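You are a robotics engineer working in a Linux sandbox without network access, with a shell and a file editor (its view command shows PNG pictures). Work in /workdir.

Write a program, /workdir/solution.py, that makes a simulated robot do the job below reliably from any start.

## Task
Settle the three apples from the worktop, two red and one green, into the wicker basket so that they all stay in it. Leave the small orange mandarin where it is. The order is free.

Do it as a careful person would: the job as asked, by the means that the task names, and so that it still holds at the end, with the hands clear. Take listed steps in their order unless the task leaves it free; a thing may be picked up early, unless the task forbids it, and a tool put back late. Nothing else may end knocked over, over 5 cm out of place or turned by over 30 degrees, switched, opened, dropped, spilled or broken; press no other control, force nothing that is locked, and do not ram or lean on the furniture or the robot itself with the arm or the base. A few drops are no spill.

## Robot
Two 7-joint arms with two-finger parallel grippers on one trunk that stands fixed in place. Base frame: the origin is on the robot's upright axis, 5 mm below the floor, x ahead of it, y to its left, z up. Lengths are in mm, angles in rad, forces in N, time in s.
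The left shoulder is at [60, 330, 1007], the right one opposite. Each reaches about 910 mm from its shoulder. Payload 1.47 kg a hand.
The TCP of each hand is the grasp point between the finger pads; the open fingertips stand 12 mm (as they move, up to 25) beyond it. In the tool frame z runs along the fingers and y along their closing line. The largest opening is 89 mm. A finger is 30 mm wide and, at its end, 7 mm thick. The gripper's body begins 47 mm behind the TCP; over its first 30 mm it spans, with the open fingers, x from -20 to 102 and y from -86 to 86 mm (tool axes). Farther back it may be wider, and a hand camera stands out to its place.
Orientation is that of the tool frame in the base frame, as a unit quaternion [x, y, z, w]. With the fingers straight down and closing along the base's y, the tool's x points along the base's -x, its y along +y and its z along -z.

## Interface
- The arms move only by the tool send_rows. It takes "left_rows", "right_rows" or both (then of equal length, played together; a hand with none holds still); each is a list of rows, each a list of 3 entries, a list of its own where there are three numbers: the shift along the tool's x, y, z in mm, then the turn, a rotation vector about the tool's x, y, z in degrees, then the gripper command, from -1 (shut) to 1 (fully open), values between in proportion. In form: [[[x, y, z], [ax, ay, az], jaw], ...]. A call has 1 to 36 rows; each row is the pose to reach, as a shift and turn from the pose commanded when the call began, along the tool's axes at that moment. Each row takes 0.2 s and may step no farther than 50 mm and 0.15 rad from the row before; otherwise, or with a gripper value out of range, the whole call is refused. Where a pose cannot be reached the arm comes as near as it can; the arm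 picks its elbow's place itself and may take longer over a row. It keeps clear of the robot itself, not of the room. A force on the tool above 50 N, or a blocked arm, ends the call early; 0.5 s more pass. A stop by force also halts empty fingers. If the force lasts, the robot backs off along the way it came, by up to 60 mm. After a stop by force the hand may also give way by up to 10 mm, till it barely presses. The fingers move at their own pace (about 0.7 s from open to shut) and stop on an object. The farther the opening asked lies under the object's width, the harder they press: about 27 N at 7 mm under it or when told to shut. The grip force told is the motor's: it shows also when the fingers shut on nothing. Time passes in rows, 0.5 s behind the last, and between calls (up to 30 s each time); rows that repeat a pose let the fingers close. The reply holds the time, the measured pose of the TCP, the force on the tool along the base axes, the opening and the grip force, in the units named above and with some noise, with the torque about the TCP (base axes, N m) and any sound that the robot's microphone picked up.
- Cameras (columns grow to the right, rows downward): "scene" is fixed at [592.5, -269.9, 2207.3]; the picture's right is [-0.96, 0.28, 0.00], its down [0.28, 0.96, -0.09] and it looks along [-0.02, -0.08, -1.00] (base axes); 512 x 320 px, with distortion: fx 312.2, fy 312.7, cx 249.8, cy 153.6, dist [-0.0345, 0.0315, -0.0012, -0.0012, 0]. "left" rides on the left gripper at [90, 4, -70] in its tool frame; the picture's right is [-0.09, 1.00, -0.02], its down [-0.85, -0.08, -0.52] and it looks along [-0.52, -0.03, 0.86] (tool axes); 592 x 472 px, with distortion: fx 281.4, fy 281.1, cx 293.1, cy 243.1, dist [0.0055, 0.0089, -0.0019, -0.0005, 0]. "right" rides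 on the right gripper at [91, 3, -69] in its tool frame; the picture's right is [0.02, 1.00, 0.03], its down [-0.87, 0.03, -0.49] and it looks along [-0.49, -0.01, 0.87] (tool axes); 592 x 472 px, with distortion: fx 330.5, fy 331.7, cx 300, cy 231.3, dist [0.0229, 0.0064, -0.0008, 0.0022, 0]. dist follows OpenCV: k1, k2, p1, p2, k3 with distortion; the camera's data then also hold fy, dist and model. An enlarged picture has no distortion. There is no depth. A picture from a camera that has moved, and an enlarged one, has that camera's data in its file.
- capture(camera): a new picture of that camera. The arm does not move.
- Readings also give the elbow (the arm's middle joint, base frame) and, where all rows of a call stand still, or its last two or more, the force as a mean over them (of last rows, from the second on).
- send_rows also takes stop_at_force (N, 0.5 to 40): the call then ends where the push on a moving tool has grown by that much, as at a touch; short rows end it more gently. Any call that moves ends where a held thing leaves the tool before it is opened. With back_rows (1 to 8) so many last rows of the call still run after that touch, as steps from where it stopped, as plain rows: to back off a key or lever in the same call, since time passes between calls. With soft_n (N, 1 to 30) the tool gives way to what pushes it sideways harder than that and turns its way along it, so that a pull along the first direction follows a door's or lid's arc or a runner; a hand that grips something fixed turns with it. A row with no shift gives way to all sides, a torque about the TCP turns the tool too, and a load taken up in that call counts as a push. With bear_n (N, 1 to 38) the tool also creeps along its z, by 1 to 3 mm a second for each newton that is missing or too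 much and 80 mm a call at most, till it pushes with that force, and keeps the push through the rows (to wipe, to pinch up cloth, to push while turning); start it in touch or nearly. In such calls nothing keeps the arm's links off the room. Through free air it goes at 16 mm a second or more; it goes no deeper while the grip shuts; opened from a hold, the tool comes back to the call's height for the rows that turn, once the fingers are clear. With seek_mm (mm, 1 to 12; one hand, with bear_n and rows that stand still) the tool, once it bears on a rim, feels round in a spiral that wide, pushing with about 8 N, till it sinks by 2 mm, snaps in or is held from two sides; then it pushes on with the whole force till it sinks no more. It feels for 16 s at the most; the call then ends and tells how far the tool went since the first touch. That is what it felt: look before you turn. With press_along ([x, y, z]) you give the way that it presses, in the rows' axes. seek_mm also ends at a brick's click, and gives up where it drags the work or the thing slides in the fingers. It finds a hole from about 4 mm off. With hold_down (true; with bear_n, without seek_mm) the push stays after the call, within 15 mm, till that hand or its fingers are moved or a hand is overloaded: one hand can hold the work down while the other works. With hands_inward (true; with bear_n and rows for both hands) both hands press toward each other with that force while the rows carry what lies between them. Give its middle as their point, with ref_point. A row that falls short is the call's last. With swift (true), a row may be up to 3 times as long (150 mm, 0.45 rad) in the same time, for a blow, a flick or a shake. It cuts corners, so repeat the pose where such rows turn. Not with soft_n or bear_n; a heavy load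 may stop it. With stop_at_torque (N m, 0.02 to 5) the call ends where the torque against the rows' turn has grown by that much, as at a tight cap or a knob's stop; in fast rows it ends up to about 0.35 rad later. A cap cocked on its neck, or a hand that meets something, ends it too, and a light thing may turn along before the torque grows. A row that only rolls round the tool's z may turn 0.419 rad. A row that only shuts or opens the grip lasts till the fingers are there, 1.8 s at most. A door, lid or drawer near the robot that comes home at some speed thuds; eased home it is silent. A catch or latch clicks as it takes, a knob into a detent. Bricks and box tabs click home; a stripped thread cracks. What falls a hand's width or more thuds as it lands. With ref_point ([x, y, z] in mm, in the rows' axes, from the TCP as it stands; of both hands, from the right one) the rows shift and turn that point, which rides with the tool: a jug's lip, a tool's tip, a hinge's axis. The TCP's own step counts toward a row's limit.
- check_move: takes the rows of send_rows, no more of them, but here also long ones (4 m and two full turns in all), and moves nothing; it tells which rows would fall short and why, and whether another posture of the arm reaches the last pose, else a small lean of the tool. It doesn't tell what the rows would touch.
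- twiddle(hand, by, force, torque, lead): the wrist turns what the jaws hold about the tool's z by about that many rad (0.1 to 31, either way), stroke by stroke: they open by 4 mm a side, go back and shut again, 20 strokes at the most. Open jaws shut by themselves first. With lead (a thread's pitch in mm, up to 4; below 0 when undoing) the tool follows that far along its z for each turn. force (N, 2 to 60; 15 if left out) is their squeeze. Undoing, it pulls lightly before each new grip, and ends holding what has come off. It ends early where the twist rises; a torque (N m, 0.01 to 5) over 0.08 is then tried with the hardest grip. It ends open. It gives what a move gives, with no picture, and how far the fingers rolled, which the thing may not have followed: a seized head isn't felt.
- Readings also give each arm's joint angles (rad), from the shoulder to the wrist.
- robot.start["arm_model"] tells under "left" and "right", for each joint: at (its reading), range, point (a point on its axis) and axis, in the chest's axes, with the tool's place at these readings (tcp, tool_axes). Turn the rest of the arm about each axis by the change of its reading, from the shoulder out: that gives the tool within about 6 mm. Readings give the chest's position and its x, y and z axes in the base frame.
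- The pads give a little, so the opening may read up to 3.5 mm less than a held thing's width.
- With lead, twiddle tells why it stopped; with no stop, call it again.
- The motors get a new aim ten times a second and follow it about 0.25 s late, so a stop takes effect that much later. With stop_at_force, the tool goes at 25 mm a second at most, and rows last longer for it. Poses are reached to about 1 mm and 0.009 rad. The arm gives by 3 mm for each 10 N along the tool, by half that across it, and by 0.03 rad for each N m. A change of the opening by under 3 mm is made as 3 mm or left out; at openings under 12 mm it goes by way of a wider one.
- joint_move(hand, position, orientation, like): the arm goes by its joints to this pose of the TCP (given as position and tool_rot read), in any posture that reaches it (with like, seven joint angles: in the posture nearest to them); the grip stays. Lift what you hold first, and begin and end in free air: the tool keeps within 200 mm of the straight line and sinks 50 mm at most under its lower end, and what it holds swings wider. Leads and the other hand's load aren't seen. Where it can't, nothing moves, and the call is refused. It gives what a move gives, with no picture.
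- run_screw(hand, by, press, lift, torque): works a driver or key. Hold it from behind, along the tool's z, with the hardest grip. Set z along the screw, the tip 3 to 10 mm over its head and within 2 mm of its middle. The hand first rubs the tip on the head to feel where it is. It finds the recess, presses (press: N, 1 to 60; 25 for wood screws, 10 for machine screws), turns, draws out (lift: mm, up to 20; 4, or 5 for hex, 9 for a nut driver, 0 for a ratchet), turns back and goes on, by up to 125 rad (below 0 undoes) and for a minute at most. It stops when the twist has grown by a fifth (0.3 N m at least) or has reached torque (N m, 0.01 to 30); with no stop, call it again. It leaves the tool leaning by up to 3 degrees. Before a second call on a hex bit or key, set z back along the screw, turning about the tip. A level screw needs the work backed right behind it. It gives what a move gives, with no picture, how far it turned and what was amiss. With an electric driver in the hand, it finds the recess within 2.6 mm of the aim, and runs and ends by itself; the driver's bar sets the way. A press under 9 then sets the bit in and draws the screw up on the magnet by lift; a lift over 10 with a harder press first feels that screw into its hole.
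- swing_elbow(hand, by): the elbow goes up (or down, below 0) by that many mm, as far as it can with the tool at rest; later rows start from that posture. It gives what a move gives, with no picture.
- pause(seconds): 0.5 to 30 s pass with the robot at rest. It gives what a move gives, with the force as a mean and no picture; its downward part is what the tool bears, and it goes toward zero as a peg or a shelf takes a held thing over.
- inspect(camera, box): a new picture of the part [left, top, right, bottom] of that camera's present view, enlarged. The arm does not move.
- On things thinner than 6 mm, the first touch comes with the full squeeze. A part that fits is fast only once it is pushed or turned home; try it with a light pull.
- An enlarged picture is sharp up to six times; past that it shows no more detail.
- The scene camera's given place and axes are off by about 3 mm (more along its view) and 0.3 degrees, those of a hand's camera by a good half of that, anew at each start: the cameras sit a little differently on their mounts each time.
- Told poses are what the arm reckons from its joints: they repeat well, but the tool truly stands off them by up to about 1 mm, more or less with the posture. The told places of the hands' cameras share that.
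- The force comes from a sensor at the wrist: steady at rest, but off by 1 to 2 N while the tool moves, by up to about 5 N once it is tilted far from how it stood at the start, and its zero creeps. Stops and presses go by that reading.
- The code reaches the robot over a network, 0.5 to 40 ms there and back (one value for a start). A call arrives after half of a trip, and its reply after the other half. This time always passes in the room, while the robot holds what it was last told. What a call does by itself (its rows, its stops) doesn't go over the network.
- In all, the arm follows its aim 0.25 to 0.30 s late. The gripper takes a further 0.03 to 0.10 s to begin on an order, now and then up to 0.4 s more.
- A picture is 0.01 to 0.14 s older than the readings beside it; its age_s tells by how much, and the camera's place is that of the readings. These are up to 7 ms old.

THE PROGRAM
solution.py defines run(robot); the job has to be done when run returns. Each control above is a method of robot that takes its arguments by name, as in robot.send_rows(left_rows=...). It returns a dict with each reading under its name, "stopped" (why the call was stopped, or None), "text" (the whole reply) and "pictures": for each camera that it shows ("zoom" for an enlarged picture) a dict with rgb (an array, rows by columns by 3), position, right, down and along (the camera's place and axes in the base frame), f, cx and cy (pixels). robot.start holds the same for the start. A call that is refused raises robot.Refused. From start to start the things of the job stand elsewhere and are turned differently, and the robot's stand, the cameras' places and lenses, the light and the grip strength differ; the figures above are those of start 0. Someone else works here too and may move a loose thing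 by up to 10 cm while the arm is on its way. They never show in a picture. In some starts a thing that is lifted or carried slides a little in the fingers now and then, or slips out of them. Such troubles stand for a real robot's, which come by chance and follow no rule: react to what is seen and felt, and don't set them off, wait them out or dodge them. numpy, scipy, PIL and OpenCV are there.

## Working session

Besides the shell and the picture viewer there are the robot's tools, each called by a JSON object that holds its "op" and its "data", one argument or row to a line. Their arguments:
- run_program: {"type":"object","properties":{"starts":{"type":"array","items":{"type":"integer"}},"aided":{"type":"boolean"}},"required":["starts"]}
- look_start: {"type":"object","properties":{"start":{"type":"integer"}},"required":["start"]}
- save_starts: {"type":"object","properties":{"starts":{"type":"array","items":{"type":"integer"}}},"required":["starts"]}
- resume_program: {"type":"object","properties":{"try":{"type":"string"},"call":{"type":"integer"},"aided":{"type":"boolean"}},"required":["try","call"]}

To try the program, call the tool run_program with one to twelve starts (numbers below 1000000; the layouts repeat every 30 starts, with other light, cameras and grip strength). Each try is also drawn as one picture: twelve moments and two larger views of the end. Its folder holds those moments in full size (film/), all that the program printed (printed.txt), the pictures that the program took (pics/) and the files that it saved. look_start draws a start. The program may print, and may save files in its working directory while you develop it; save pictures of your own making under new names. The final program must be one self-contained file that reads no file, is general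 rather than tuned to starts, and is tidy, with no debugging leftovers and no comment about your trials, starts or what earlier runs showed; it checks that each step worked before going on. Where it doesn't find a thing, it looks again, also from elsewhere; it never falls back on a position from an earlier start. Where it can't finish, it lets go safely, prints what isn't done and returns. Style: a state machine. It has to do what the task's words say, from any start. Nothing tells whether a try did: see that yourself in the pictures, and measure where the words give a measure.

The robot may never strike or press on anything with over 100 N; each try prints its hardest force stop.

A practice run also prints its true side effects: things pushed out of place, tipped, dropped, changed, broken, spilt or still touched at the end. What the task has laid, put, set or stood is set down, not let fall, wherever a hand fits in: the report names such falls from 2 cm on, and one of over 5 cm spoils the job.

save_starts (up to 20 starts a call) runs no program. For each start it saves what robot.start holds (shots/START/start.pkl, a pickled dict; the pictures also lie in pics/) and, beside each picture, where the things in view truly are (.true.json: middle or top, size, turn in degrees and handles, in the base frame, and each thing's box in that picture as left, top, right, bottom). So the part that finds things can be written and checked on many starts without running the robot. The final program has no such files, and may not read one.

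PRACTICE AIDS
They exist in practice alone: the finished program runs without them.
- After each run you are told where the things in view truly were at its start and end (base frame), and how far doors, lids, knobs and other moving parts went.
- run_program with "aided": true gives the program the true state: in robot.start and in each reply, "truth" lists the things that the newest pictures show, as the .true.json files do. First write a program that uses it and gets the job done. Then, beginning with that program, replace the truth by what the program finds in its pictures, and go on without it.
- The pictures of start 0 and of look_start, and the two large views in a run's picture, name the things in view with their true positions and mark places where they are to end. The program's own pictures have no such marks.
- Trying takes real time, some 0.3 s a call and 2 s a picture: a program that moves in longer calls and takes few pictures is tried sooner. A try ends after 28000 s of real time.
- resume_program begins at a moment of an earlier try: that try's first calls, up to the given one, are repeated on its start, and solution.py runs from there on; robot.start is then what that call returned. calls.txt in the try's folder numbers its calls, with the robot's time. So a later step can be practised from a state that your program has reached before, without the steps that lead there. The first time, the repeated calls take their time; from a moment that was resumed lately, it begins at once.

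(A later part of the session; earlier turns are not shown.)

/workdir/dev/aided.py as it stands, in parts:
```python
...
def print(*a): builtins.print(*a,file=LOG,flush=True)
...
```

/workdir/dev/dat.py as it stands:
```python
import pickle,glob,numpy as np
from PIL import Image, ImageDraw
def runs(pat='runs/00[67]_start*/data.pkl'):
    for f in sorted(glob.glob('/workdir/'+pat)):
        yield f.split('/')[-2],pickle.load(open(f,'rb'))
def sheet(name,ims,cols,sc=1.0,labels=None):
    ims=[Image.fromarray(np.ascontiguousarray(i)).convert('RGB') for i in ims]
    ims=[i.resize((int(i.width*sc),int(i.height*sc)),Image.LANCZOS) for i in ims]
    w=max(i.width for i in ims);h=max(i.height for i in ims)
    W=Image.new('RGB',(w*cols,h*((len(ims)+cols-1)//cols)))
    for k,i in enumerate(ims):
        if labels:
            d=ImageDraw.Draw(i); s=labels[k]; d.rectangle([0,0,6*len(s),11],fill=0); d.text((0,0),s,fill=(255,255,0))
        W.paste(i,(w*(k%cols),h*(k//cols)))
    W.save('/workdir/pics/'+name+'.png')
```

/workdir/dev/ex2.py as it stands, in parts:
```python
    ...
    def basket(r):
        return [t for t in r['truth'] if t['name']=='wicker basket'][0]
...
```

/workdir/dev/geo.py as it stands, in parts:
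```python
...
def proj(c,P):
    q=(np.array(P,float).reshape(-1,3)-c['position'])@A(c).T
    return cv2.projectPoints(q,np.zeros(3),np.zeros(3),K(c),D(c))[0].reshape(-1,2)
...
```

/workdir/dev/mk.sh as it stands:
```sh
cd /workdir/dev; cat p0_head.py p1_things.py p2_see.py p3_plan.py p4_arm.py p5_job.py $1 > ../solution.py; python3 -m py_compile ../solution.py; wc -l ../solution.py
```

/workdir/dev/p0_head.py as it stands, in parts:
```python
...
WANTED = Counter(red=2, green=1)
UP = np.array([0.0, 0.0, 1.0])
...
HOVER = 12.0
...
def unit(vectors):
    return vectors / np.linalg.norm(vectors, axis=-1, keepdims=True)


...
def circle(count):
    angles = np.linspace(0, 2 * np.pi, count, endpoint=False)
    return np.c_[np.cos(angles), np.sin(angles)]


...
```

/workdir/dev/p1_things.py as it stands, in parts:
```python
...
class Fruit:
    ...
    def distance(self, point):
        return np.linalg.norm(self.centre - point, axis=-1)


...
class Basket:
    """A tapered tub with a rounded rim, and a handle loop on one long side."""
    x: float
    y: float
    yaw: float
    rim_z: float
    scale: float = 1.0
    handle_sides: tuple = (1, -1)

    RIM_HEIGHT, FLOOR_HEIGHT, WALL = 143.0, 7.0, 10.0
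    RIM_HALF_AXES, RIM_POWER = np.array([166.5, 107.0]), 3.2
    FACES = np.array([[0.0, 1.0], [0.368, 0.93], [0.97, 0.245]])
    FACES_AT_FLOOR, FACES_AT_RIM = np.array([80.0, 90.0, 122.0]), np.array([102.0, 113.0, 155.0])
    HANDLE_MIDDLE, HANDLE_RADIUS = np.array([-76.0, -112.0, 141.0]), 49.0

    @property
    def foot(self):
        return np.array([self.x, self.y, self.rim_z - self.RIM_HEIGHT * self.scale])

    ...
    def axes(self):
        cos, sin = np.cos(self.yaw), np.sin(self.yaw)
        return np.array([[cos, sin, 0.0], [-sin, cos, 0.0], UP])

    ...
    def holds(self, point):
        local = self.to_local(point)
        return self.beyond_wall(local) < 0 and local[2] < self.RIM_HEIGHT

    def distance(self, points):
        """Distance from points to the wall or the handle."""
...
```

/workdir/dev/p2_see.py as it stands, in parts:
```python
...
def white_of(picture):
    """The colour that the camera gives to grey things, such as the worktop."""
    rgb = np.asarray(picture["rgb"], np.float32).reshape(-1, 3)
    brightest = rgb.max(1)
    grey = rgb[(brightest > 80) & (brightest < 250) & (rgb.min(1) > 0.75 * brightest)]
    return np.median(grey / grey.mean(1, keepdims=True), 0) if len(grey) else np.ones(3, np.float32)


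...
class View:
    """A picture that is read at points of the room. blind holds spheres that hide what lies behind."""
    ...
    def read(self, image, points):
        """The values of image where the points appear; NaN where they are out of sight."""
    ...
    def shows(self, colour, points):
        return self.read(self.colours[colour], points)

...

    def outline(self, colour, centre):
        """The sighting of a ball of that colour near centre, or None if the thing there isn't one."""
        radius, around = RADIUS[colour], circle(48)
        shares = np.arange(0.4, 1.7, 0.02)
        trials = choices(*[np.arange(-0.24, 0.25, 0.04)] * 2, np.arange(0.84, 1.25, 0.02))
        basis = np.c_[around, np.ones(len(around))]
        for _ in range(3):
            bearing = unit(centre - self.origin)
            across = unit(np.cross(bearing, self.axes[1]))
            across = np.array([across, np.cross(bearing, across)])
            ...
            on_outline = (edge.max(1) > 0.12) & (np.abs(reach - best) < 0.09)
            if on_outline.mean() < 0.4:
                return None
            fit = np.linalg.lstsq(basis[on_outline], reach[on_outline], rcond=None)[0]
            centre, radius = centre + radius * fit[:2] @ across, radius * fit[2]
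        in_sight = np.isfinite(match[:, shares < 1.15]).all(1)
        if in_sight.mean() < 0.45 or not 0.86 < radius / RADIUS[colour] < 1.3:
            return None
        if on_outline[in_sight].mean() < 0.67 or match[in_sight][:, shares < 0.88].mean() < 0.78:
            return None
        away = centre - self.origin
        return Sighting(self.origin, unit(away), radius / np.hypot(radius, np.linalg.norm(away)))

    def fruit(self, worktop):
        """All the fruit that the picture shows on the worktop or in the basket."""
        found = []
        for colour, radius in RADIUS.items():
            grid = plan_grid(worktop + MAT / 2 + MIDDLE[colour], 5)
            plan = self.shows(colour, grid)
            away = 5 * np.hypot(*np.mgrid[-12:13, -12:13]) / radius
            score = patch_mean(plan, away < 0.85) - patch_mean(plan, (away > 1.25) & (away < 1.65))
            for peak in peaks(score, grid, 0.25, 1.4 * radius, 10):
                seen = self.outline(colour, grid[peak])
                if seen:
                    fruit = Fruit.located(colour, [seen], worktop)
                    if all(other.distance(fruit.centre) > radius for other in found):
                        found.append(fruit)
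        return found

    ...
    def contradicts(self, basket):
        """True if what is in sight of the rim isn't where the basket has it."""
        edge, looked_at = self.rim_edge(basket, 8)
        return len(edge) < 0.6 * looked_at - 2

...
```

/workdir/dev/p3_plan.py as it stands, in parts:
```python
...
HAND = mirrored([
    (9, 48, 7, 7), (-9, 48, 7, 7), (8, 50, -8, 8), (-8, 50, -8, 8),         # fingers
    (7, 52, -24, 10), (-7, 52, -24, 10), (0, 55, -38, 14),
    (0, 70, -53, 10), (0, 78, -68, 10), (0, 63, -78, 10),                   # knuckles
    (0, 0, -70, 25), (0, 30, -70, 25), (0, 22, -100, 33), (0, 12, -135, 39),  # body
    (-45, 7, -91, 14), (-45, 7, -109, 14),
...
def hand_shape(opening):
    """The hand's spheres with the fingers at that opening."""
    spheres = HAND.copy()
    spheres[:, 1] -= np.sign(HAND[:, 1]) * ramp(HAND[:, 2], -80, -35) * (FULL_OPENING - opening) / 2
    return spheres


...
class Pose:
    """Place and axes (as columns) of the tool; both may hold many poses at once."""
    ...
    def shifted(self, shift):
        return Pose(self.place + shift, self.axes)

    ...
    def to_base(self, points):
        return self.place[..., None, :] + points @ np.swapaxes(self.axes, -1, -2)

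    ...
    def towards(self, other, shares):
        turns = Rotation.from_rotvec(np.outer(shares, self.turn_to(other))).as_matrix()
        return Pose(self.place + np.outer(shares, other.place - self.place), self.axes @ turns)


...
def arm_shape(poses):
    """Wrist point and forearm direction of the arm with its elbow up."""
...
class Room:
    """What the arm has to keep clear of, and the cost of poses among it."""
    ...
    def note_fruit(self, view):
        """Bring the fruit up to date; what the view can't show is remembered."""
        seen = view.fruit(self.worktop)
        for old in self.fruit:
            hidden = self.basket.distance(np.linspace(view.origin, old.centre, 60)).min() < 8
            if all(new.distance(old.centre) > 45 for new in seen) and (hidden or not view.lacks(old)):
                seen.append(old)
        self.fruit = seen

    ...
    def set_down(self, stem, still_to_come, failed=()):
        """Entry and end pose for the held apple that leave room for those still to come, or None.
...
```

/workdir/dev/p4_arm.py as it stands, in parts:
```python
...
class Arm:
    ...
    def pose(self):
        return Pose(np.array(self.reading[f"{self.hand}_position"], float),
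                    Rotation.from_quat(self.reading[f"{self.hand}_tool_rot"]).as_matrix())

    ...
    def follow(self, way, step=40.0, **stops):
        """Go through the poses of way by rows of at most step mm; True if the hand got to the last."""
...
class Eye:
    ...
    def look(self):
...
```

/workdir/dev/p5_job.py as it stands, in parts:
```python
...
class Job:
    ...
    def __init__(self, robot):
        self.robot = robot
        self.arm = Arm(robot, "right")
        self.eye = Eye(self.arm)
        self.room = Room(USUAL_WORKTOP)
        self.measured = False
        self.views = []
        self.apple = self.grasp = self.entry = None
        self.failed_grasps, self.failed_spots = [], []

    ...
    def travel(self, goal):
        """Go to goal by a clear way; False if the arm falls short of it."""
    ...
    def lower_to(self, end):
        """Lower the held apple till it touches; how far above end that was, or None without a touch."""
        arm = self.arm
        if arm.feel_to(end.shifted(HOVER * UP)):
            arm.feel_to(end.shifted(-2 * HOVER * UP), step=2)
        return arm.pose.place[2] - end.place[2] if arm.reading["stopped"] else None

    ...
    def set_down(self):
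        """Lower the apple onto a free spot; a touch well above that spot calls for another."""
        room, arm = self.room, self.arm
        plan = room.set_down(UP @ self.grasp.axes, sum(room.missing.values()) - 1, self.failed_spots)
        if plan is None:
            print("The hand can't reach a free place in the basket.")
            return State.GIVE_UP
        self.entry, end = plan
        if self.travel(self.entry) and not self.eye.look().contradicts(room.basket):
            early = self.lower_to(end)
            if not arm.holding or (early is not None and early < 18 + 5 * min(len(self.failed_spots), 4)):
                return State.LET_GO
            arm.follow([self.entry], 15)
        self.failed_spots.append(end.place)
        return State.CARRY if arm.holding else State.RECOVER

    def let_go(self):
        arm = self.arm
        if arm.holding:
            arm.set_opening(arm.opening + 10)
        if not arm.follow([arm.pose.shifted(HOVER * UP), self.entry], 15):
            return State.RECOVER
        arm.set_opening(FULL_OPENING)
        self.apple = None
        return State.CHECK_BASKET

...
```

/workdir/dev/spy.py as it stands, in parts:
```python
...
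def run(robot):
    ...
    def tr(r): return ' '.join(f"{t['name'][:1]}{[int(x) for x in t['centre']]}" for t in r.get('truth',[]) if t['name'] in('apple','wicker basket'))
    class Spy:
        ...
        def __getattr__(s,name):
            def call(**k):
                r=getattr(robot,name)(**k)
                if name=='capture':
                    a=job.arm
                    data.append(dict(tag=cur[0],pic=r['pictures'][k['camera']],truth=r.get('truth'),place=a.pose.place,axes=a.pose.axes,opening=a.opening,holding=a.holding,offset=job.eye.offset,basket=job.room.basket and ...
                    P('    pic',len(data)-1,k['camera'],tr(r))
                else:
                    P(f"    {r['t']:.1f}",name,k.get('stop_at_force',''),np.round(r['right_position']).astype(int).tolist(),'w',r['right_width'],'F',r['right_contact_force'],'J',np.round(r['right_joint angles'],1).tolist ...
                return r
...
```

```bash
cd /workdir/dev && sed -n 42,48p ../runs/016_start12/calls.txt; cat > /tmp/a.py <<'E'
import sys; sys.path.insert(0,'/workdir/dev')
from dat import *
exec(''.join(open(f).read() for f in('p0_head.py','p1_things.py','p2_see.py','p3_plan.py')))
d=dict(runs('runs/016_start12/data.pkl'))['016_start12'][16]
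B=Basket(**d['basket'])
r=Room(B.foot[2],B,[Fruit('red',np.array([741,-648,962.]),[])])
en=Pose(d['place'],d['axes']); print(en.axes.round(2))
g=dict(runs('runs/016_start12/data.pkl'))['016_start12'][14]
a,b=r.set_down(UP@g['axes'],1); print(a.place,b.place,b.axes.round(2))
H=hand_shape(80)
for p in a.towards(b,np.linspace(0,1,6)):
    dd=B.distance(p.to_base(H[:,:3]))-H[:,3]; w,f=arm_shape(p)
    print([(H[k,:3].astype(int).tolist(),round(dd[k])) for k in np.argsort(dd)[:4]],B.distance(w)-65)
E
python3 /tmp/a.py
cat > ../solution.py <<'E'
def run(robot):
    print([(t['name'],t['centre'],t['yaw']) for t in robot.start['truth'] if t['name'] in('apple','wicker basket')],robot.start.get('right_position'))
E
```

```text
42 79.0 s capture
43 82.7 s send_rows
44 82.7 s capture
45 89.9 s send_rows
46 91.5 s send_rows
47 92.9 s send_rows
48 96.9 s send_rows
[[ 0.96  0.25  0.11]
 [ 0.28 -0.91 -0.32]
 [ 0.02  0.34 -0.94]]
[ 661.85537338 -697.64763358 1131.61866492] [ 668.20635909 -701.79030672  962.84285155] [[ 0.86  0.48  0.16]
 [ 0.5  -0.86 -0.1 ]
 [ 0.09  0.16 -0.98]]
[([-9, -43, 7], 58), ([-8, -45, -8], 62), ([-7, -47, -24], 67), ([9, -43, 7], 72)] 178.19086214987192
[([-8, -45, -8], 44), ([-7, -47, -24], 45), ([-9, -43, 7], 46), ([-9, 43, 7], 49)] 153.88177929807978
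[([0, -67, -53], 29), ([0, -76, -68], 30), ([0, -50, -38], 33), ([-7, -47, -24], 34)] 129.9963267662317
[([0, -76, -68], 12), ([0, -67, -53], 21), ([0, -62, -78], 25), ([-9, 43, 7], 27)] 106.87329006634602
[([0, -76, -68], 10), ([-45, -7, -91], 13), ([-9, 43, 7], 18), ([0, -67, -53], 19)] 85.01604361882352
[([-9, 43, 7], 9), ([0, 76, -68], 9), ([0, -76, -68], 9), ([-45, -7, -91], 12)] 56.00861725712588
```

{"op": "resume_program", "data": {
  "try": "016_start12",
  "call": 46,
  "aided": true
}}

```text
start 12: the program ran to its end; ended at 92 s after 0 calls; force stops 0; side effects: apple is still touched; picture: runs/017_start12/film.png
truly, at the start (base frame, mm): apple middle [682.0, -230.0, 959.0], turned 121.0 degrees; wicker basket middle [697.0, -629.0, 1018.0], turned -116.0 degrees; apple middle [679.0, -51.0, 959.0], turned 95.0 degrees; apple middle [489.0, -209.0, 951.0], turned -94.0 degrees; kitchen scale tare button middle [562.0, 293.0, 965.0], slid to -0.0 (shut 0.0, open 2.0); spread tub middle [641.0, 347.0, 995.0], turned -96.0 degrees; raisins pack middle [571.0, 115.0, 978.0], turned -93.0 degrees; kitchen scale middle [627.0, 348.0, 941.0], turned -96.0 degrees; crumpled foil middle [679.0, 172.0, 1049.0], turned -92.0 degrees
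truly, at the end (base frame, mm): apple middle [658.0, -689.0, 965.0], turned 103.0 degrees; wicker basket middle [697.0, -630.0, 1018.0], turned -116.0 degrees; apple middle [679.0, -51.0, 959.0], turned 95.0 degrees; apple middle [743.0, -649.0, 957.0], turned -136.0 degrees; wipes packet middle [425.0, -551.0, 942.0], turned -93.0 degrees; tea tray middle [926.0, -546.0, 1116.0], turned -96.0 degrees; coffee jug middle [758.0, -994.0, 1014.0], turned 154.0 degrees; filter basket middle [737.0, -993.0, 1145.0], slid to 0.0 (shut 0.0, open 125.0); cake stand middle [470.0, -1003.0, 954.0], turned -96.0 degrees; scone middle [470.0, -1003.0, 1013.0], turned -96.0 degrees; cake dome middle [470.0, -1003.0, 1054.0], turned -96.0 degrees; filter coffee maker middle [772.0, -1056.0, 1077.0], turned -104.0 degrees; kitchen scale tare button middle [562.0, 293.0, 965.0], slid to -0.0 (shut 0.0, open 2.0); wrapped bacon parcel middle [260.0, -856.0, 949.0]; spread tub middle [641.0, 347.0, 995.0], turned -96.0 degrees
truly, parts that move: kitchen scale tare button slides from 0 (shut) to 2 (open) mm: -0 at the start, -0 to -0 on the way, -0 at the end; filter basket slides from 0 (shut) to 125 (open) mm: 0 at the start, 0 to 0 on the way, 0 at the end
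[('apple', [658.0, -689.0, 965.0], 103.0), ('wicker basket', [697.0, -630.0, 1018.0], -116.0), ('apple', [679.0, -51.0, 959.0], 95.0), ('apple', [743.0, -649.0, 957.0], -136.0)] [662.0, -687.3, 971.0]
```

{"op": "resume_program", "data": {
  "try": "016_start12",
  "call": 48,
  "aided": true
}}

```text
start 12: the program ran to its end; ended at 97 s after 0 calls; force stops 0; side effects: none; picture: runs/018_start12/film.png
truly, at the start (base frame, mm): apple middle [682.0, -230.0, 959.0], turned 121.0 degrees; wicker basket middle [697.0, -629.0, 1018.0], turned -116.0 degrees; apple middle [679.0, -51.0, 959.0], turned 95.0 degrees; apple middle [489.0, -209.0, 951.0], turned -94.0 degrees; kitchen scale tare button middle [562.0, 293.0, 965.0], slid to -0.0 (shut 0.0, open 2.0); spread tub middle [641.0, 347.0, 995.0], turned -96.0 degrees; raisins pack middle [571.0, 115.0, 978.0], turned -93.0 degrees; kitchen scale middle [627.0, 348.0, 941.0], turned -96.0 degrees; crumpled foil middle [679.0, 172.0, 1049.0], turned -92.0 degrees
truly, at the end (base frame, mm): apple middle [649.0, -696.0, 957.0], turned 109.0 degrees; wicker basket middle [703.0, -630.0, 1018.0], turned -117.0 degrees; apple middle [679.0, -51.0, 959.0], turned 95.0 degrees; apple middle [749.0, -650.0, 957.0], turned -132.0 degrees; tea tray middle [926.0, -546.0, 1116.0], turned -96.0 degrees; wipes packet middle [425.0, -551.0, 942.0], turned -93.0 degrees; filter basket middle [737.0, -993.0, 1145.0], slid to 0.0 (shut 0.0, open 125.0); coffee jug middle [758.0, -994.0, 1014.0], turned 154.0 degrees; cake dome middle [470.0, -1003.0, 1054.0], turned -96.0 degrees; kitchen scale tare button middle [562.0, 293.0, 965.0], slid to -0.0 (shut 0.0, open 2.0); scone middle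 [470.0, -1003.0, 1013.0], turned -96.0 degrees; filter coffee maker middle [772.0, -1056.0, 1077.0], turned -104.0 degrees; cake stand middle [470.0, -1003.0, 954.0], turned -96.0 degrees; spread tub middle [641.0, 347.0, 995.0], turned -96.0 degrees
truly, parts that move: kitchen scale tare button slides from 0 (shut) to 2 (open) mm: -0 at the start, -0 to -0 on the way, -0 at the end; filter basket slides from 0 (shut) to 125 (open) mm: 0 at the start, 0 to 0 on the way, 0 at the end
[('apple', [649.0, -696.0, 957.0], 109.0), ('wicker basket', [703.0, -630.0, 1018.0], -117.0), ('apple', [679.0, -51.0, 959.0], 95.0), ('apple', [749.0, -650.0, 957.0], -132.0)] [653.0, -660.6, 1131.1]
```

```bash
cd /workdir/dev && python3 - <<'E'
def sub(f,a,b):
    s=open(f).read(); assert s.count(a)==1,(f,a,s.count(a)); open(f,'w').write(s.replace(a,b))
sub('p1_things.py','= 143.0, 7.0, 10.0','= 146.5, 7.0, 10.0')
sub('p1_things.py','[166.5, 107.0]','[165.7, 106.5]')
E
cat > tfruit.py <<'E'
import sys,time
from dat import *
src=''.join(open(f).read() for f in('p0_head.py','p1_things.py','p2_see.py','p3_plan.py'))
exec(src)
def view(d,w):
    S=hand_shape(d['opening'])[HAND[:,2]>-70]
    if d['holding']: S=np.vstack([S,[0,0,0,40]])
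    return View(d['pic'],w,d['offset'],np.c_[Pose(d['place'],d['axes']).to_base(S[:,:3]),S[:,3]+4])
def crop(d,c):
    import geo
    p={k:(np.array(v,float) if isinstance(v,list) else v) for k,v in d['pic'].items()}; b0=unit(c-p['position'])
    a=unit(np.cross(p['down'],b0));b=np.cross(b0,a); g=np.linspace(-80,80,200)
    uv=geo.proj(p,c+g[None,:,None]*a+g[:,None,None]*b).reshape(200,200,2).astype(np.float32)
    return cv2.remap(p['rgb'],uv,None,cv2.INTER_LINEAR)
if __name__=='__main__':
  ims=[];lab=[];ok=0
  for n,D in runs('runs/%s_start*/data.pkl'%sys.argv[1]):
    w=white_of(D[1]['pic']); top=[t for t in D[1]['truth'] if t['name']=='wicker basket'][0]['foot_top_z'][0]
    for i,d in enumerate(D):
        if d['tag'] not in('find_apple','approach','carry','check_basket'): continue
        v=view(d,w); B=Basket(**d['basket']); r=Room(top,B); r.note_fruit(v); F=r.fruit
        T=[t for t in d['truth'] if t['name'] in('apple','mandarin') and t['centre'][2]<top+100]
        for f in F:
            if not [t for t in T if f.distance(t['centre'])<18 and (t['name']=='mandarin')==(f.colour=='orange')]:
                print('FALSE',n,i,d['tag'],f.colour,f.centre.round(),round(min(f.distance(t['centre']) for t in T))); ims.append(crop(d,f.centre)); lab.append('F %s %d %s'%(n[9:],i,f.colour))
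        for t in T:
            c=np.array(t['centre']); vis=np.isfinite(v.shows('red',c+np.c_[circle(24)*t['size'][0]*.6,np.zeros(24)])).mean()
            if B.holds(c)!=(d['tag'] in('carry','check_basket')): continue
            if vis>0.7:
                if any(f.distance(c)<18 and (t['name']=='mandarin')==(f.colour=='orange') for f in F): ok+=1
                else: print('MISS',n,i,d['tag'],t['name'],c,round(vis,2),t.get('tilt')); ims.append(crop(d,c)); lab.append('M %s %d'%(n[9:],i))
  print(ok,len(ims))
  if ims: sheet('a',ims[:48],8,1,lab[:48])
E
time python3 tfruit.py '01[56]'
```

```text
MISS 015_start8 24 check_basket apple [ 654. -655.  951.] 1.0 88
FALSE 016_start14 5 find_apple orange [497.  55. 928.] 112
FALSE 016_start18 5 find_apple orange [466.  67. 933.] 221
FALSE 016_start30 5 find_apple orange [470.  59. 942.] 143
FALSE 016_start30 12 find_apple orange [471.  59. 942.] 142
FALSE 016_start32 5 find_apple orange [496.  58. 934.] 244
FALSE 016_start33 6 find_apple orange [414.  -6. 941.] 222
FALSE 016_start36 7 find_apple orange [489.   9. 931.] 291
328 8
real	0m27.936s
user	0m54.896s
sys	0m0.144s
```

View /workdir/pics/a.png

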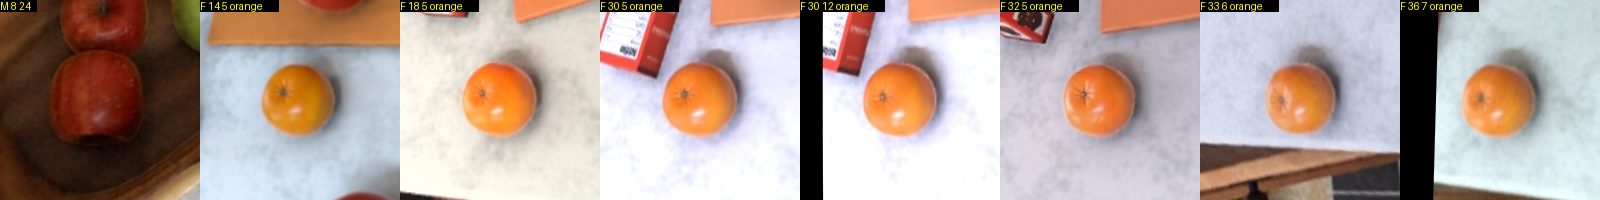

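```bash
cd /workdir/dev && cat > ed.py <<'E'
def sub(f,a,b):
    s=open(f).read(); assert s.count(a)==1,(f,a,s.count(a)); open(f,'w').write(s.replace(a,b))
E
python3 - <<'E'
from ed import sub
sub('p2_see.py','''    def outline(self, colour, centre):
        """The sighting of a ball of that colour near centre, or None if the thing there isn't one."""''','''    def outline(self, colour, centre, roundness):
        """The sighting of a ball of that colour near centre, or None if the thing there isn't one.

        roundness is the share of the outline that has to follow a circle.
        """''')
sub('p2_see.py','.mean() < 0.67 or','.mean() < roundness or')
sub('p2_see.py','def fruit(self, worktop):','def fruit(self, worktop, basket):')
sub('p2_see.py','on the worktop or in the basket."""','on the worktop or in the basket, where they may crowd."""')
sub('p2_see.py','self.outline(colour, grid[peak])','self.outline(colour, grid[peak], 0.45 if colour in WANTED and basket.holds(grid[peak]) else 0.66)')
sub('p3_plan.py','view.fruit(self.worktop)','view.fruit(self.worktop, self.basket)')
sub('p5_job.py','self.apple = self.grasp = self.entry = None','self.apple = self.grasp = self.way_out = None')
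sub('p5_job.py','''        self.entry, end = plan
        if self.travel(self.entry) and not self.eye.look().contradicts(room.basket):
            early = self.lower_to(end)
''','''        entry, end = plan
        if self.travel(entry) and not self.eye.look().contradicts(room.basket):
            early = self.lower_to(end)
            hover = end.shifted(HOVER * UP)
            self.way_out = [hover, entry] if arm.pose.place[2] < hover.place[2] else [entry]
''')
sub('p5_job.py','arm.follow([self.entry], 15)','arm.follow(self.way_out, 12)')
sub('p5_job.py','arm.follow([arm.pose.shifted(HOVER * UP), self.entry], 15)','arm.follow(self.way_out, 12)')
sub('spy.py',"if r['stopped'] else '')","if r['stopped'] else '',tr(r) if cur[0] in('let_go','set_down','grip','recover') else '')")
E
python3 tfruit.py '01[56]' | grep -v orange; sh mk.sh spy.py
```

```text
329 7
1083 ../solution.py
```

{"op": "run_program", "data": {
  "starts": [34,39,41,43,16,19,31,37,38,40,42,44]
}}

```text
start 34: the program ran to its end; ended at 162 s after 74 calls; force stops 0; side effects: none; picture: runs/019_start34/film.png
truly, at the start (base frame, mm): apple middle [761.0, -21.0, 944.0], turned 136.0 degrees; wicker basket middle [723.0, -603.0, 1010.0], turned -85.0 degrees; apple middle [724.0, -121.0, 945.0], turned 23.0 degrees; apple middle [520.0, -224.0, 937.0], turned 40.0 degrees; mandarin middle [501.0, 125.0, 928.0], turned -71.0 degrees
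truly, at the end (base frame, mm): apple middle [700.0, -511.0, 943.0], turned 9.0 degrees; wicker basket middle [723.0, -603.0, 1010.0], turned -85.0 degrees; apple middle [710.0, -611.0, 945.0], turned -112.0 degrees; apple middle [769.0, -640.0, 943.0], turned 99.0 degrees; wipes packet middle [521.0, -466.0, 929.0], turned -84.0 degrees; kitchen scale tare button middle [527.0, 389.0, 952.0], slid to -0.0 (shut 0.0, open 2.0)
truly, parts that move: kitchen scale tare button slides from 0 (shut) to 2 (open) mm: -0 at the start, -0 to -0 on the way, -0 at the end; filter basket slides from 0 (shut) to 125 (open) mm: 0 at the start, 0 to 0 on the way, 0 at the end; coffee maker switch turns from 0 (shut) to 22 (open) degrees: 0 at the start, 0 to 0 on the way, 0 at the end
All three apples are seen lying in the basket.
25 states 161.8 cpu 8

start 39: the program ran to its end; ended at 153 s after 72 calls; force stops 0; side effects: none; picture: runs/019_start39/film.png
truly, at the start (base frame, mm): apple middle [784.0, -76.0, 954.0], turned -17.0 degrees; wicker basket middle [730.0, -549.0, 1011.0], turned -71.0 degrees; apple middle [617.0, -176.0, 954.0], turned -116.0 degrees; apple middle [433.0, -281.0, 946.0], turned -58.0 degrees; whisk switch middle [638.0, 566.0, 1165.0], turned to 0.0 degrees (shut 0.0, open 22.0); coffee button middle [680.0, 442.0, 1196.0], slid to -0.0 (shut 0.0, open 3.0); spread tub middle [538.0, 430.0, 990.0], turned -86.0 degrees; kitchen scale tare button middle [469.0, 364.0, 960.0], slid to -0.0 (shut 0.0, open 2.0); stick whisk middle [665.0, 568.0, 1056.0], turned -86.0 degrees; kitchen scale middle [523.0, 429.0, 937.0], turned -86.0 degrees; crumpled foil middle [604.0, 264.0, 1045.0], turned -82.0 degrees; pod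 drawer middle [710.0, 456.0, 1115.0], slid to 0.0 (shut 0.0, open 85.0)
truly, at the end (base frame, mm): apple middle [709.0, -509.0, 955.0], turned 63.0 degrees; wicker basket middle [730.0, -549.0, 1011.0], turned -71.0 degrees; apple middle [772.0, -533.0, 952.0], turned 77.0 degrees; apple middle [753.0, -630.0, 952.0], turned -36.0 degrees; wipes packet middle [471.0, -491.0, 940.0], turned -83.0 degrees; kitchen scale tare button middle [469.0, 364.0, 960.0], slid to -0.0 (shut 0.0, open 2.0); spread tub middle [538.0, 430.0, 990.0], turned -86.0 degrees; crumpled foil middle [604.0, 264.0, 1045.0], turned -82.0 degrees; coffee button middle [680.0, 442.0, 1196.0], slid to -0.0 (shut 0.0, open 3.0); raisins pack middle [533.0, 186.0, 972.0], turned -92.0 degrees
truly, parts that move: whisk switch turns from 0 (shut) to 22 (open) degrees: 0 at the start, 0 to 0 on the way, 0 at the end; coffee button slides from 0 (shut) to 3 (open) mm: -0 at the start, -0 to -0 on the way, -0 at the end; kitchen scale tare button slides from 0 (shut) to 2 (open) mm: -0 at the start, -0 to -0 on the way, -0 at the end; pod drawer slides from 0 (shut) to 85 (open) mm: 0 at the start, 0 to 0 on the way, 0 at the end; filter basket slides from 0 (shut) to 125 (open) mm: 0 at the start, 0 to 0 on the way, 0 at the end
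All three apples are seen lying in the basket.
25 states 153.4 cpu 7

start 41: the program ran to its end; ended at 156 s after 71 calls; force stops 0; side effects: none; picture: runs/019_start41/film.png
truly, at the start (base frame, mm): apple middle [671.0, -129.0, 943.0], turned -111.0 degrees; wicker basket middle [591.0, -721.0, 1003.0], turned -91.0 degrees; apple middle [676.0, -258.0, 943.0], turned 151.0 degrees; apple middle [416.0, -167.0, 935.0], turned -134.0 degrees; mandarin middle [437.0, -60.0, 924.0], turned -91.0 degrees; raisins pack middle [513.0, 120.0, 919.0], turned -56.0 degrees
truly, at the end (base frame, mm): apple middle [629.0, -648.0, 941.0], turned 85.0 degrees; wicker basket middle [591.0, -721.0, 1003.0], turned -91.0 degrees; apple middle [551.0, -722.0, 941.0], turned 103.0 degrees; apple middle [602.0, -805.0, 941.0], turned -63.0 degrees; wipes packet middle [408.0, -555.0, 927.0], turned -92.0 degrees; mandarin middle [437.0, -60.0, 924.0], turned -91.0 degrees; kitchen scale tare button middle [534.0, 291.0, 948.0], slid to -0.0 (shut 0.0, open 2.0)
truly, parts that move: kitchen scale tare button slides from 0 (shut) to 2 (open) mm: -0 at the start, -0 to -0 on the way, -0 at the end; filter basket slides from 0 (shut) to 125 (open) mm: 0 at the start, 0 to 0 on the way, 0 at the end
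All three apples are seen lying in the basket.
25 states 155.9 cpu 6

start 43: the program ran to its end; ended at 178 s after 78 calls; force stops 0; side effects: none; picture: runs/019_start43/film.png
truly, at the start (base frame, mm): apple middle [632.0, -135.0, 941.0], turned 53.0 degrees; wicker basket middle [598.0, -791.0, 1003.0], turned -87.0 degrees; apple middle [595.0, -358.0, 941.0], turned -103.0 degrees; apple middle [450.0, -334.0, 934.0], turned -151.0 degrees; whisk switch middle [680.0, 402.0, 1152.0], turned to 0.0 degrees (shut 0.0, open 22.0); kitchen scale tare button middle [490.0, 219.0, 948.0], slid to -0.0 (shut 0.0, open 2.0); spread tub middle [566.0, 277.0, 978.0], turned -93.0 degrees; coffee button middle [708.0, 274.0, 1184.0], slid to -0.0 (shut 0.0, open 3.0); stick whisk middle [707.0, 401.0, 1044.0], turned -93.0 degrees; kitchen scale middle [551.0, 278.0, 924.0], turned -93.0 degrees; crumpled foil middle [613.0, 105.0, 1033.0], turned -89.0 degrees
truly, at the end (base frame, mm): apple middle [579.0, -724.0, 939.0], turned -36.0 degrees; wicker basket middle [598.0, -791.0, 1003.0], turned -87.0 degrees; apple middle [650.0, -801.0, 940.0], turned 134.0 degrees; apple middle [565.0, -842.0, 939.0], turned -165.0 degrees; mandarin middle [426.0, -64.0, 925.0], turned -148.0 degrees; kitchen scale tare button middle [490.0, 219.0, 948.0], slid to -0.0 (shut 0.0, open 2.0); wipes packet middle [400.0, -631.0, 927.0], turned -90.0 degrees; spread tub middle [566.0, 277.0, 978.0], turned -93.0 degrees; whisk switch middle [680.0, 402.0, 1152.0], turned to 0.0 degrees (shut 0.0, open 22.0)
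truly, parts that move: whisk switch turns from 0 (shut) to 22 (open) degrees: 0 at the start, 0 to 0 on the way, 0 at the end; kitchen scale tare button slides from 0 (shut) to 2 (open) mm: -0 at the start, -0 to -0 on the way, -0 at the end; coffee button slides from 0 (shut) to 3 (open) mm: -0 at the start, -0 to -0 on the way, -0 at the end; filter basket slides from 0 (shut) to 125 (open) mm: 0 at the start, 0 to 0 on the way, 0 at the end
All three apples are seen lying in the basket.
27 states 178.1 cpu 8

start 16: the program ran to its end; ended at 160 s after 74 calls; force stops 0; side effects: none; picture: runs/019_start16/film.png
truly, at the start (base frame, mm): apple middle [658.0, -223.0, 945.0], turned -134.0 degrees; wicker basket middle [670.0, -613.0, 1008.0], turned -95.0 degrees; apple middle [730.0, 5.0, 946.0], turned -104.0 degrees; apple middle [507.0, -235.0, 938.0], turned -22.0 degrees; kitchen scale tare button middle [556.0, 325.0, 952.0], slid to -0.0 (shut 0.0, open 2.0); spread tub middle [632.0, 383.0, 982.0], turned -93.0 degrees
truly, at the end (base frame, mm): apple middle [660.0, -697.0, 944.0], turned -63.0 degrees; wicker basket middle [670.0, -613.0, 1008.0], turned -95.0 degrees; apple middle [662.0, -526.0, 944.0], turned 169.0 degrees; apple middle [716.0, -608.0, 944.0], turned 49.0 degrees; wipes packet middle [456.0, -524.0, 930.0], turned -90.0 degrees; mandarin middle [467.0, -45.0, 928.0], turned -116.0 degrees
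truly, parts that move: kitchen scale tare button slides from 0 (shut) to 2 (open) mm: -0 at the start, -0 to -0 on the way, -0 at the end; filter basket slides from 0 (shut) to 125 (open) mm: 0 at the start, 0 to 0 on the way, 0 at the end
All three apples are seen lying in the basket.
25 states 160.2 cpu 7

start 19: the program ran to its end; ended at 156 s after 71 calls; force stops 0; side effects: none; picture: runs/019_start19/film.png
truly, at the start (base frame, mm): apple middle [671.0, -129.0, 954.0], turned 133.0 degrees; wicker basket middle [722.0, -550.0, 1013.0], turned 107.0 degrees; apple middle [637.0, 20.0, 954.0], turned 123.0 degrees; apple middle [491.0, -162.0, 946.0], turned -99.0 degrees; mandarin middle [501.0, 75.0, 936.0], turned -57.0 degrees; raisins pack middle [554.0, 208.0, 974.0], turned -93.0 degrees
truly, at the end (base frame, mm): apple middle [747.0, -535.0, 952.0], turned -31.0 degrees; wicker basket middle [722.0, -550.0, 1013.0], turned 107.0 degrees; apple middle [664.0, -478.0, 952.0], turned 49.0 degrees; apple middle [743.0, -634.0, 952.0], turned 21.0 degrees; wipes packet middle [488.0, -469.0, 938.0], turned -84.0 degrees; kitchen scale tare button middle [490.0, 386.0, 960.0], slid to -0.0 (shut 0.0, open 2.0); crumpled foil middle [624.0, 285.0, 1045.0], turned -83.0 degrees; spread tub middle [559.0, 452.0, 990.0], turned -87.0 degrees
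truly, parts that move: kitchen scale tare button slides from 0 (shut) to 2 (open) mm: -0 at the start, -0 to -0 on the way, -0 at the end; filter basket slides from 0 (shut) to 125 (open) mm: 0 at the start, 0 to 0 on the way, 0 at the end
All three apples are seen lying in the basket.
25 states 155.7 cpu 7

start 31: the program ran to its end; ended at 150 s after 71 calls; force stops 0; side effects: none; picture: runs/019_start31/film.png
truly, at the start (base frame, mm): apple middle [628.0, -28.0, 960.0], turned 77.0 degrees; wicker basket middle [605.0, -682.0, 1017.0], turned -109.0 degrees; apple middle [648.0, -237.0, 960.0], turned -128.0 degrees; apple middle [475.0, -213.0, 952.0], turned -18.0 degrees; kitchen scale tare button middle [548.0, 319.0, 966.0], slid to -0.0 (shut 0.0, open 2.0); wipes packet middle [420.0, -530.0, 945.0], turned 88.0 degrees; spread tub middle [626.0, 374.0, 996.0], turned -95.0 degrees; crumpled foil middle [666.0, 199.0, 1051.0], turned -91.0 degrees
truly, at the end (base frame, mm): apple middle [613.0, -601.0, 958.0], turned -28.0 degrees; wicker basket middle [604.0, -683.0, 1017.0], turned -109.0 degrees; apple middle [638.0, -708.0, 959.0], turned -151.0 degrees; apple middle [570.0, -762.0, 958.0], turned -10.0 degrees; wipes packet middle [420.0, -530.0, 945.0], turned 88.0 degrees; mandarin middle [443.0, -23.0, 942.0], turned -119.0 degrees; kitchen scale tare button middle [548.0, 319.0, 966.0], slid to -0.0 (shut 0.0, open 2.0)
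truly, parts that move: kitchen scale tare button slides from 0 (shut) to 2 (open) mm: -0 at the start, -0 to -0 on the way, -0 at the end; filter basket slides from 0 (shut) to 125 (open) mm: 0 at the start, 0 to 0 on the way, 0 at the end
All three apples are seen lying in the basket.
25 states 149.7 cpu 7

start 37: the program ran to its end; ended at 155 s after 73 calls; force stops 0; side effects: none; picture: runs/019_start37/film.png
truly, at the start (base frame, mm): apple middle [624.0, -286.0, 958.0], turned -4.0 degrees; wicker basket middle [656.0, -733.0, 1020.0], turned -99.0 degrees; apple middle [591.0, -116.0, 959.0], turned -127.0 degrees; apple middle [472.0, -309.0, 950.0], turned -51.0 degrees; kitchen scale tare button middle [546.0, 239.0, 965.0], slid to -0.0 (shut 0.0, open 2.0); spread tub middle [626.0, 291.0, 995.0], turned -97.0 degrees
truly, at the end (base frame, mm): apple middle [642.0, -782.0, 956.0], turned 30.0 degrees; wicker basket middle [656.0, -733.0, 1020.0], turned -99.0 degrees; apple middle [626.0, -686.0, 957.0], turned 137.0 degrees; apple middle [713.0, -716.0, 956.0], turned 1.0 degrees; mandarin middle [450.0, -84.0, 941.0], turned -128.0 degrees; wipes packet middle [394.0, -606.0, 944.0], turned 86.0 degrees
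truly, parts that move: kitchen scale tare button slides from 0 (shut) to 2 (open) mm: -0 at the start, -0 to -0 on the way, -0 at the end; filter basket slides from 0 (shut) to 125 (open) mm: 0 at the start, 0 to 0 on the way, 0 at the end
All three apples are seen lying in the basket.
25 states 155.2 cpu 6

start 38: the program ran to its end; ended at 151 s after 70 calls; force stops 0; side effects: none; picture: runs/019_start38/film.png
truly, at the start (base frame, mm): apple middle [752.0, -15.0, 951.0], turned 42.0 degrees; wicker basket middle [662.0, -696.0, 1006.0], turned -84.0 degrees; apple middle [613.0, -273.0, 951.0], turned 52.0 degrees; apple middle [454.0, -330.0, 943.0], turned -3.0 degrees; mandarin middle [442.0, -122.0, 932.0], turned -100.0 degrees; raisins pack middle [542.0, 69.0, 971.0], turned -98.0 degrees; crumpled foil middle [619.0, 139.0, 1041.0], turned -88.0 degrees; milk jug middle [753.0, -63.0, 1407.0], turned -82.0 degrees
truly, at the end (base frame, mm): apple middle [654.0, -649.0, 951.0], turned -124.0 degrees; wicker basket middle [662.0, -696.0, 1006.0], turned -84.0 degrees; apple middle [708.0, -693.0, 949.0], turned 52.0 degrees; apple middle [651.0, -775.0, 948.0], turned -12.0 degrees; mandarin middle [442.0, -122.0, 932.0], turned -100.0 degrees; wipes packet middle [412.0, -599.0, 934.0], turned -89.0 degrees; kitchen scale tare button middle [495.0, 252.0, 956.0], slid to -0.0 (shut 0.0, open 2.0); spread tub middle [571.0, 311.0, 986.0], turned -92.0 degrees
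truly, parts that move: kitchen scale tare button slides from 0 (shut) to 2 (open) mm: -0 at the start, -0 to -0 on the way, -0 at the end; filter basket slides from 0 (shut) to 125 (open) mm: 0 at the start, 0 to 0 on the way, 0 at the end; pod drawer slides from 0 (shut) to 85 (open) mm: 0 at the start, 0 to 0 on the way, 0 at the end
All three apples are seen lying in the basket.
25 states 151.1 cpu 7

start 40: the program ran to its end; ended at 156 s after 72 calls; force stops 0; side effects: none; picture: runs/019_start40/film.png
truly, at the start (base frame, mm): apple middle [687.0, -163.0, 938.0], turned 0.0 degrees; wicker basket middle [739.0, -585.0, 1002.0], turned -97.0 degrees; apple middle [735.0, -70.0, 939.0], turned -83.0 degrees; apple middle [457.0, -305.0, 930.0], turned 8.0 degrees; mandarin middle [484.0, 30.0, 922.0], turned -89.0 degrees
truly, at the end (base frame, mm): apple middle [784.0, -589.0, 936.0], turned -12.0 degrees; wicker basket middle [739.0, -585.0, 1002.0], turned -97.0 degrees; apple middle [744.0, -528.0, 939.0], turned -140.0 degrees; apple middle [714.0, -660.0, 936.0], turned -66.0 degrees; wipes packet middle [474.0, -501.0, 922.0], turned -86.0 degrees; kitchen scale tare button middle [510.0, 354.0, 946.0], slid to -0.0 (shut 0.0, open 2.0)
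truly, parts that move: kitchen scale tare button slides from 0 (shut) to 2 (open) mm: -0 at the start, -0 to -0 on the way, -0 at the end; filter basket slides from 0 (shut) to 125 (open) mm: 0 at the start, 0 to 0 on the way, 0 at the end
All three apples are seen lying in the basket.
25 states 156.0 cpu 7

start 42: the program ran to its end; ended at 153 s after 71 calls; force stops 0; side effects: none; picture: runs/019_start42/film.png
truly, at the start (base frame, mm): apple middle [682.0, -230.0, 959.0], turned 121.0 degrees; wicker basket middle [697.0, -629.0, 1018.0], turned -116.0 degrees; apple middle [679.0, -51.0, 959.0], turned 95.0 degrees; apple middle [489.0, -209.0, 951.0], turned -94.0 degrees; kitchen scale tare button middle [562.0, 293.0, 965.0], slid to -0.0 (shut 0.0, open 2.0); spread tub middle [641.0, 347.0, 995.0], turned -96.0 degrees
truly, at the end (base frame, mm): apple middle [735.0, -648.0, 957.0], turned 85.0 degrees; wicker basket middle [697.0, -629.0, 1018.0], turned -116.0 degrees; apple middle [726.0, -543.0, 957.0], turned -19.0 degrees; apple middle [668.0, -707.0, 957.0], turned -23.0 degrees; wipes packet middle [425.0, -551.0, 942.0], turned -93.0 degrees; mandarin middle [490.0, -80.0, 941.0], turned -86.0 degrees
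truly, parts that move: kitchen scale tare button slides from 0 (shut) to 2 (open) mm: -0 at the start, -0 to -0 on the way, -0 at the end; filter basket slides from 0 (shut) to 125 (open) mm: 0 at the start, 0 to 0 on the way, 0 at the end
All three apples are seen lying in the basket.
25 states 152.6 cpu 7

start 44: the program ran to its end; ended at 187 s after 87 calls; force stops 0; side effects: none; picture: runs/019_start44/film.png
truly, at the start (base frame, mm): apple middle [608.0, 63.0, 941.0], turned -81.0 degrees; wicker basket middle [744.0, -446.0, 1008.0], turned -89.0 degrees; apple middle [646.0, -97.0, 941.0], turned -96.0 degrees; apple middle [406.0, -40.0, 933.0], turned 71.0 degrees; raisins pack middle [448.0, 193.0, 962.0], turned -52.0 degrees; mandarin middle [496.0, 59.0, 924.0], turned -102.0 degrees; milk jug middle [734.0, 126.0, 1399.0], turned -73.0 degrees; crumpled foil middle [571.0, 306.0, 1032.0], turned -79.0 degrees
truly, at the end (base frame, mm): apple middle [706.0, -380.0, 939.0], turned -160.0 degrees; wicker basket middle [744.0, -446.0, 1008.0], turned -89.0 degrees; apple middle [800.0, -458.0, 940.0], turned -117.0 degrees; apple middle [714.0, -473.0, 939.0], turned 66.0 degrees; wipes packet middle [481.0, -455.0, 924.0], turned -80.0 degrees; kitchen scale tare button middle [431.0, 398.0, 947.0], slid to -0.0 (shut 0.0, open 2.0); crumpled foil middle [571.0, 306.0, 1032.0], turned -79.0 degrees; raisins pack middle [448.0, 193.0, 962.0], turned -52.0 degrees; spread tub middle [496.0, 468.0, 977.0], turned -83.0 degrees; coffee button middle [636.0, 488.0, 1183.0], slid to -0.0 (shut 0.0, open 3.0)
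truly, parts that move: kitchen scale tare button slides from 0 (shut) to 2 (open) mm: -0 at the start, -0 to -0 on the way, -0 at the end; coffee button slides from 0 (shut) to 3 (open) mm: -0 at the start, -0 to -0 on the way, -0 at the end; filter basket slides from 0 (shut) to 125 (open) mm: 0 at the start, 0 to 0 on the way, 0 at the end
All three apples are seen lying in the basket.
33 states 186.8 cpu 13
```

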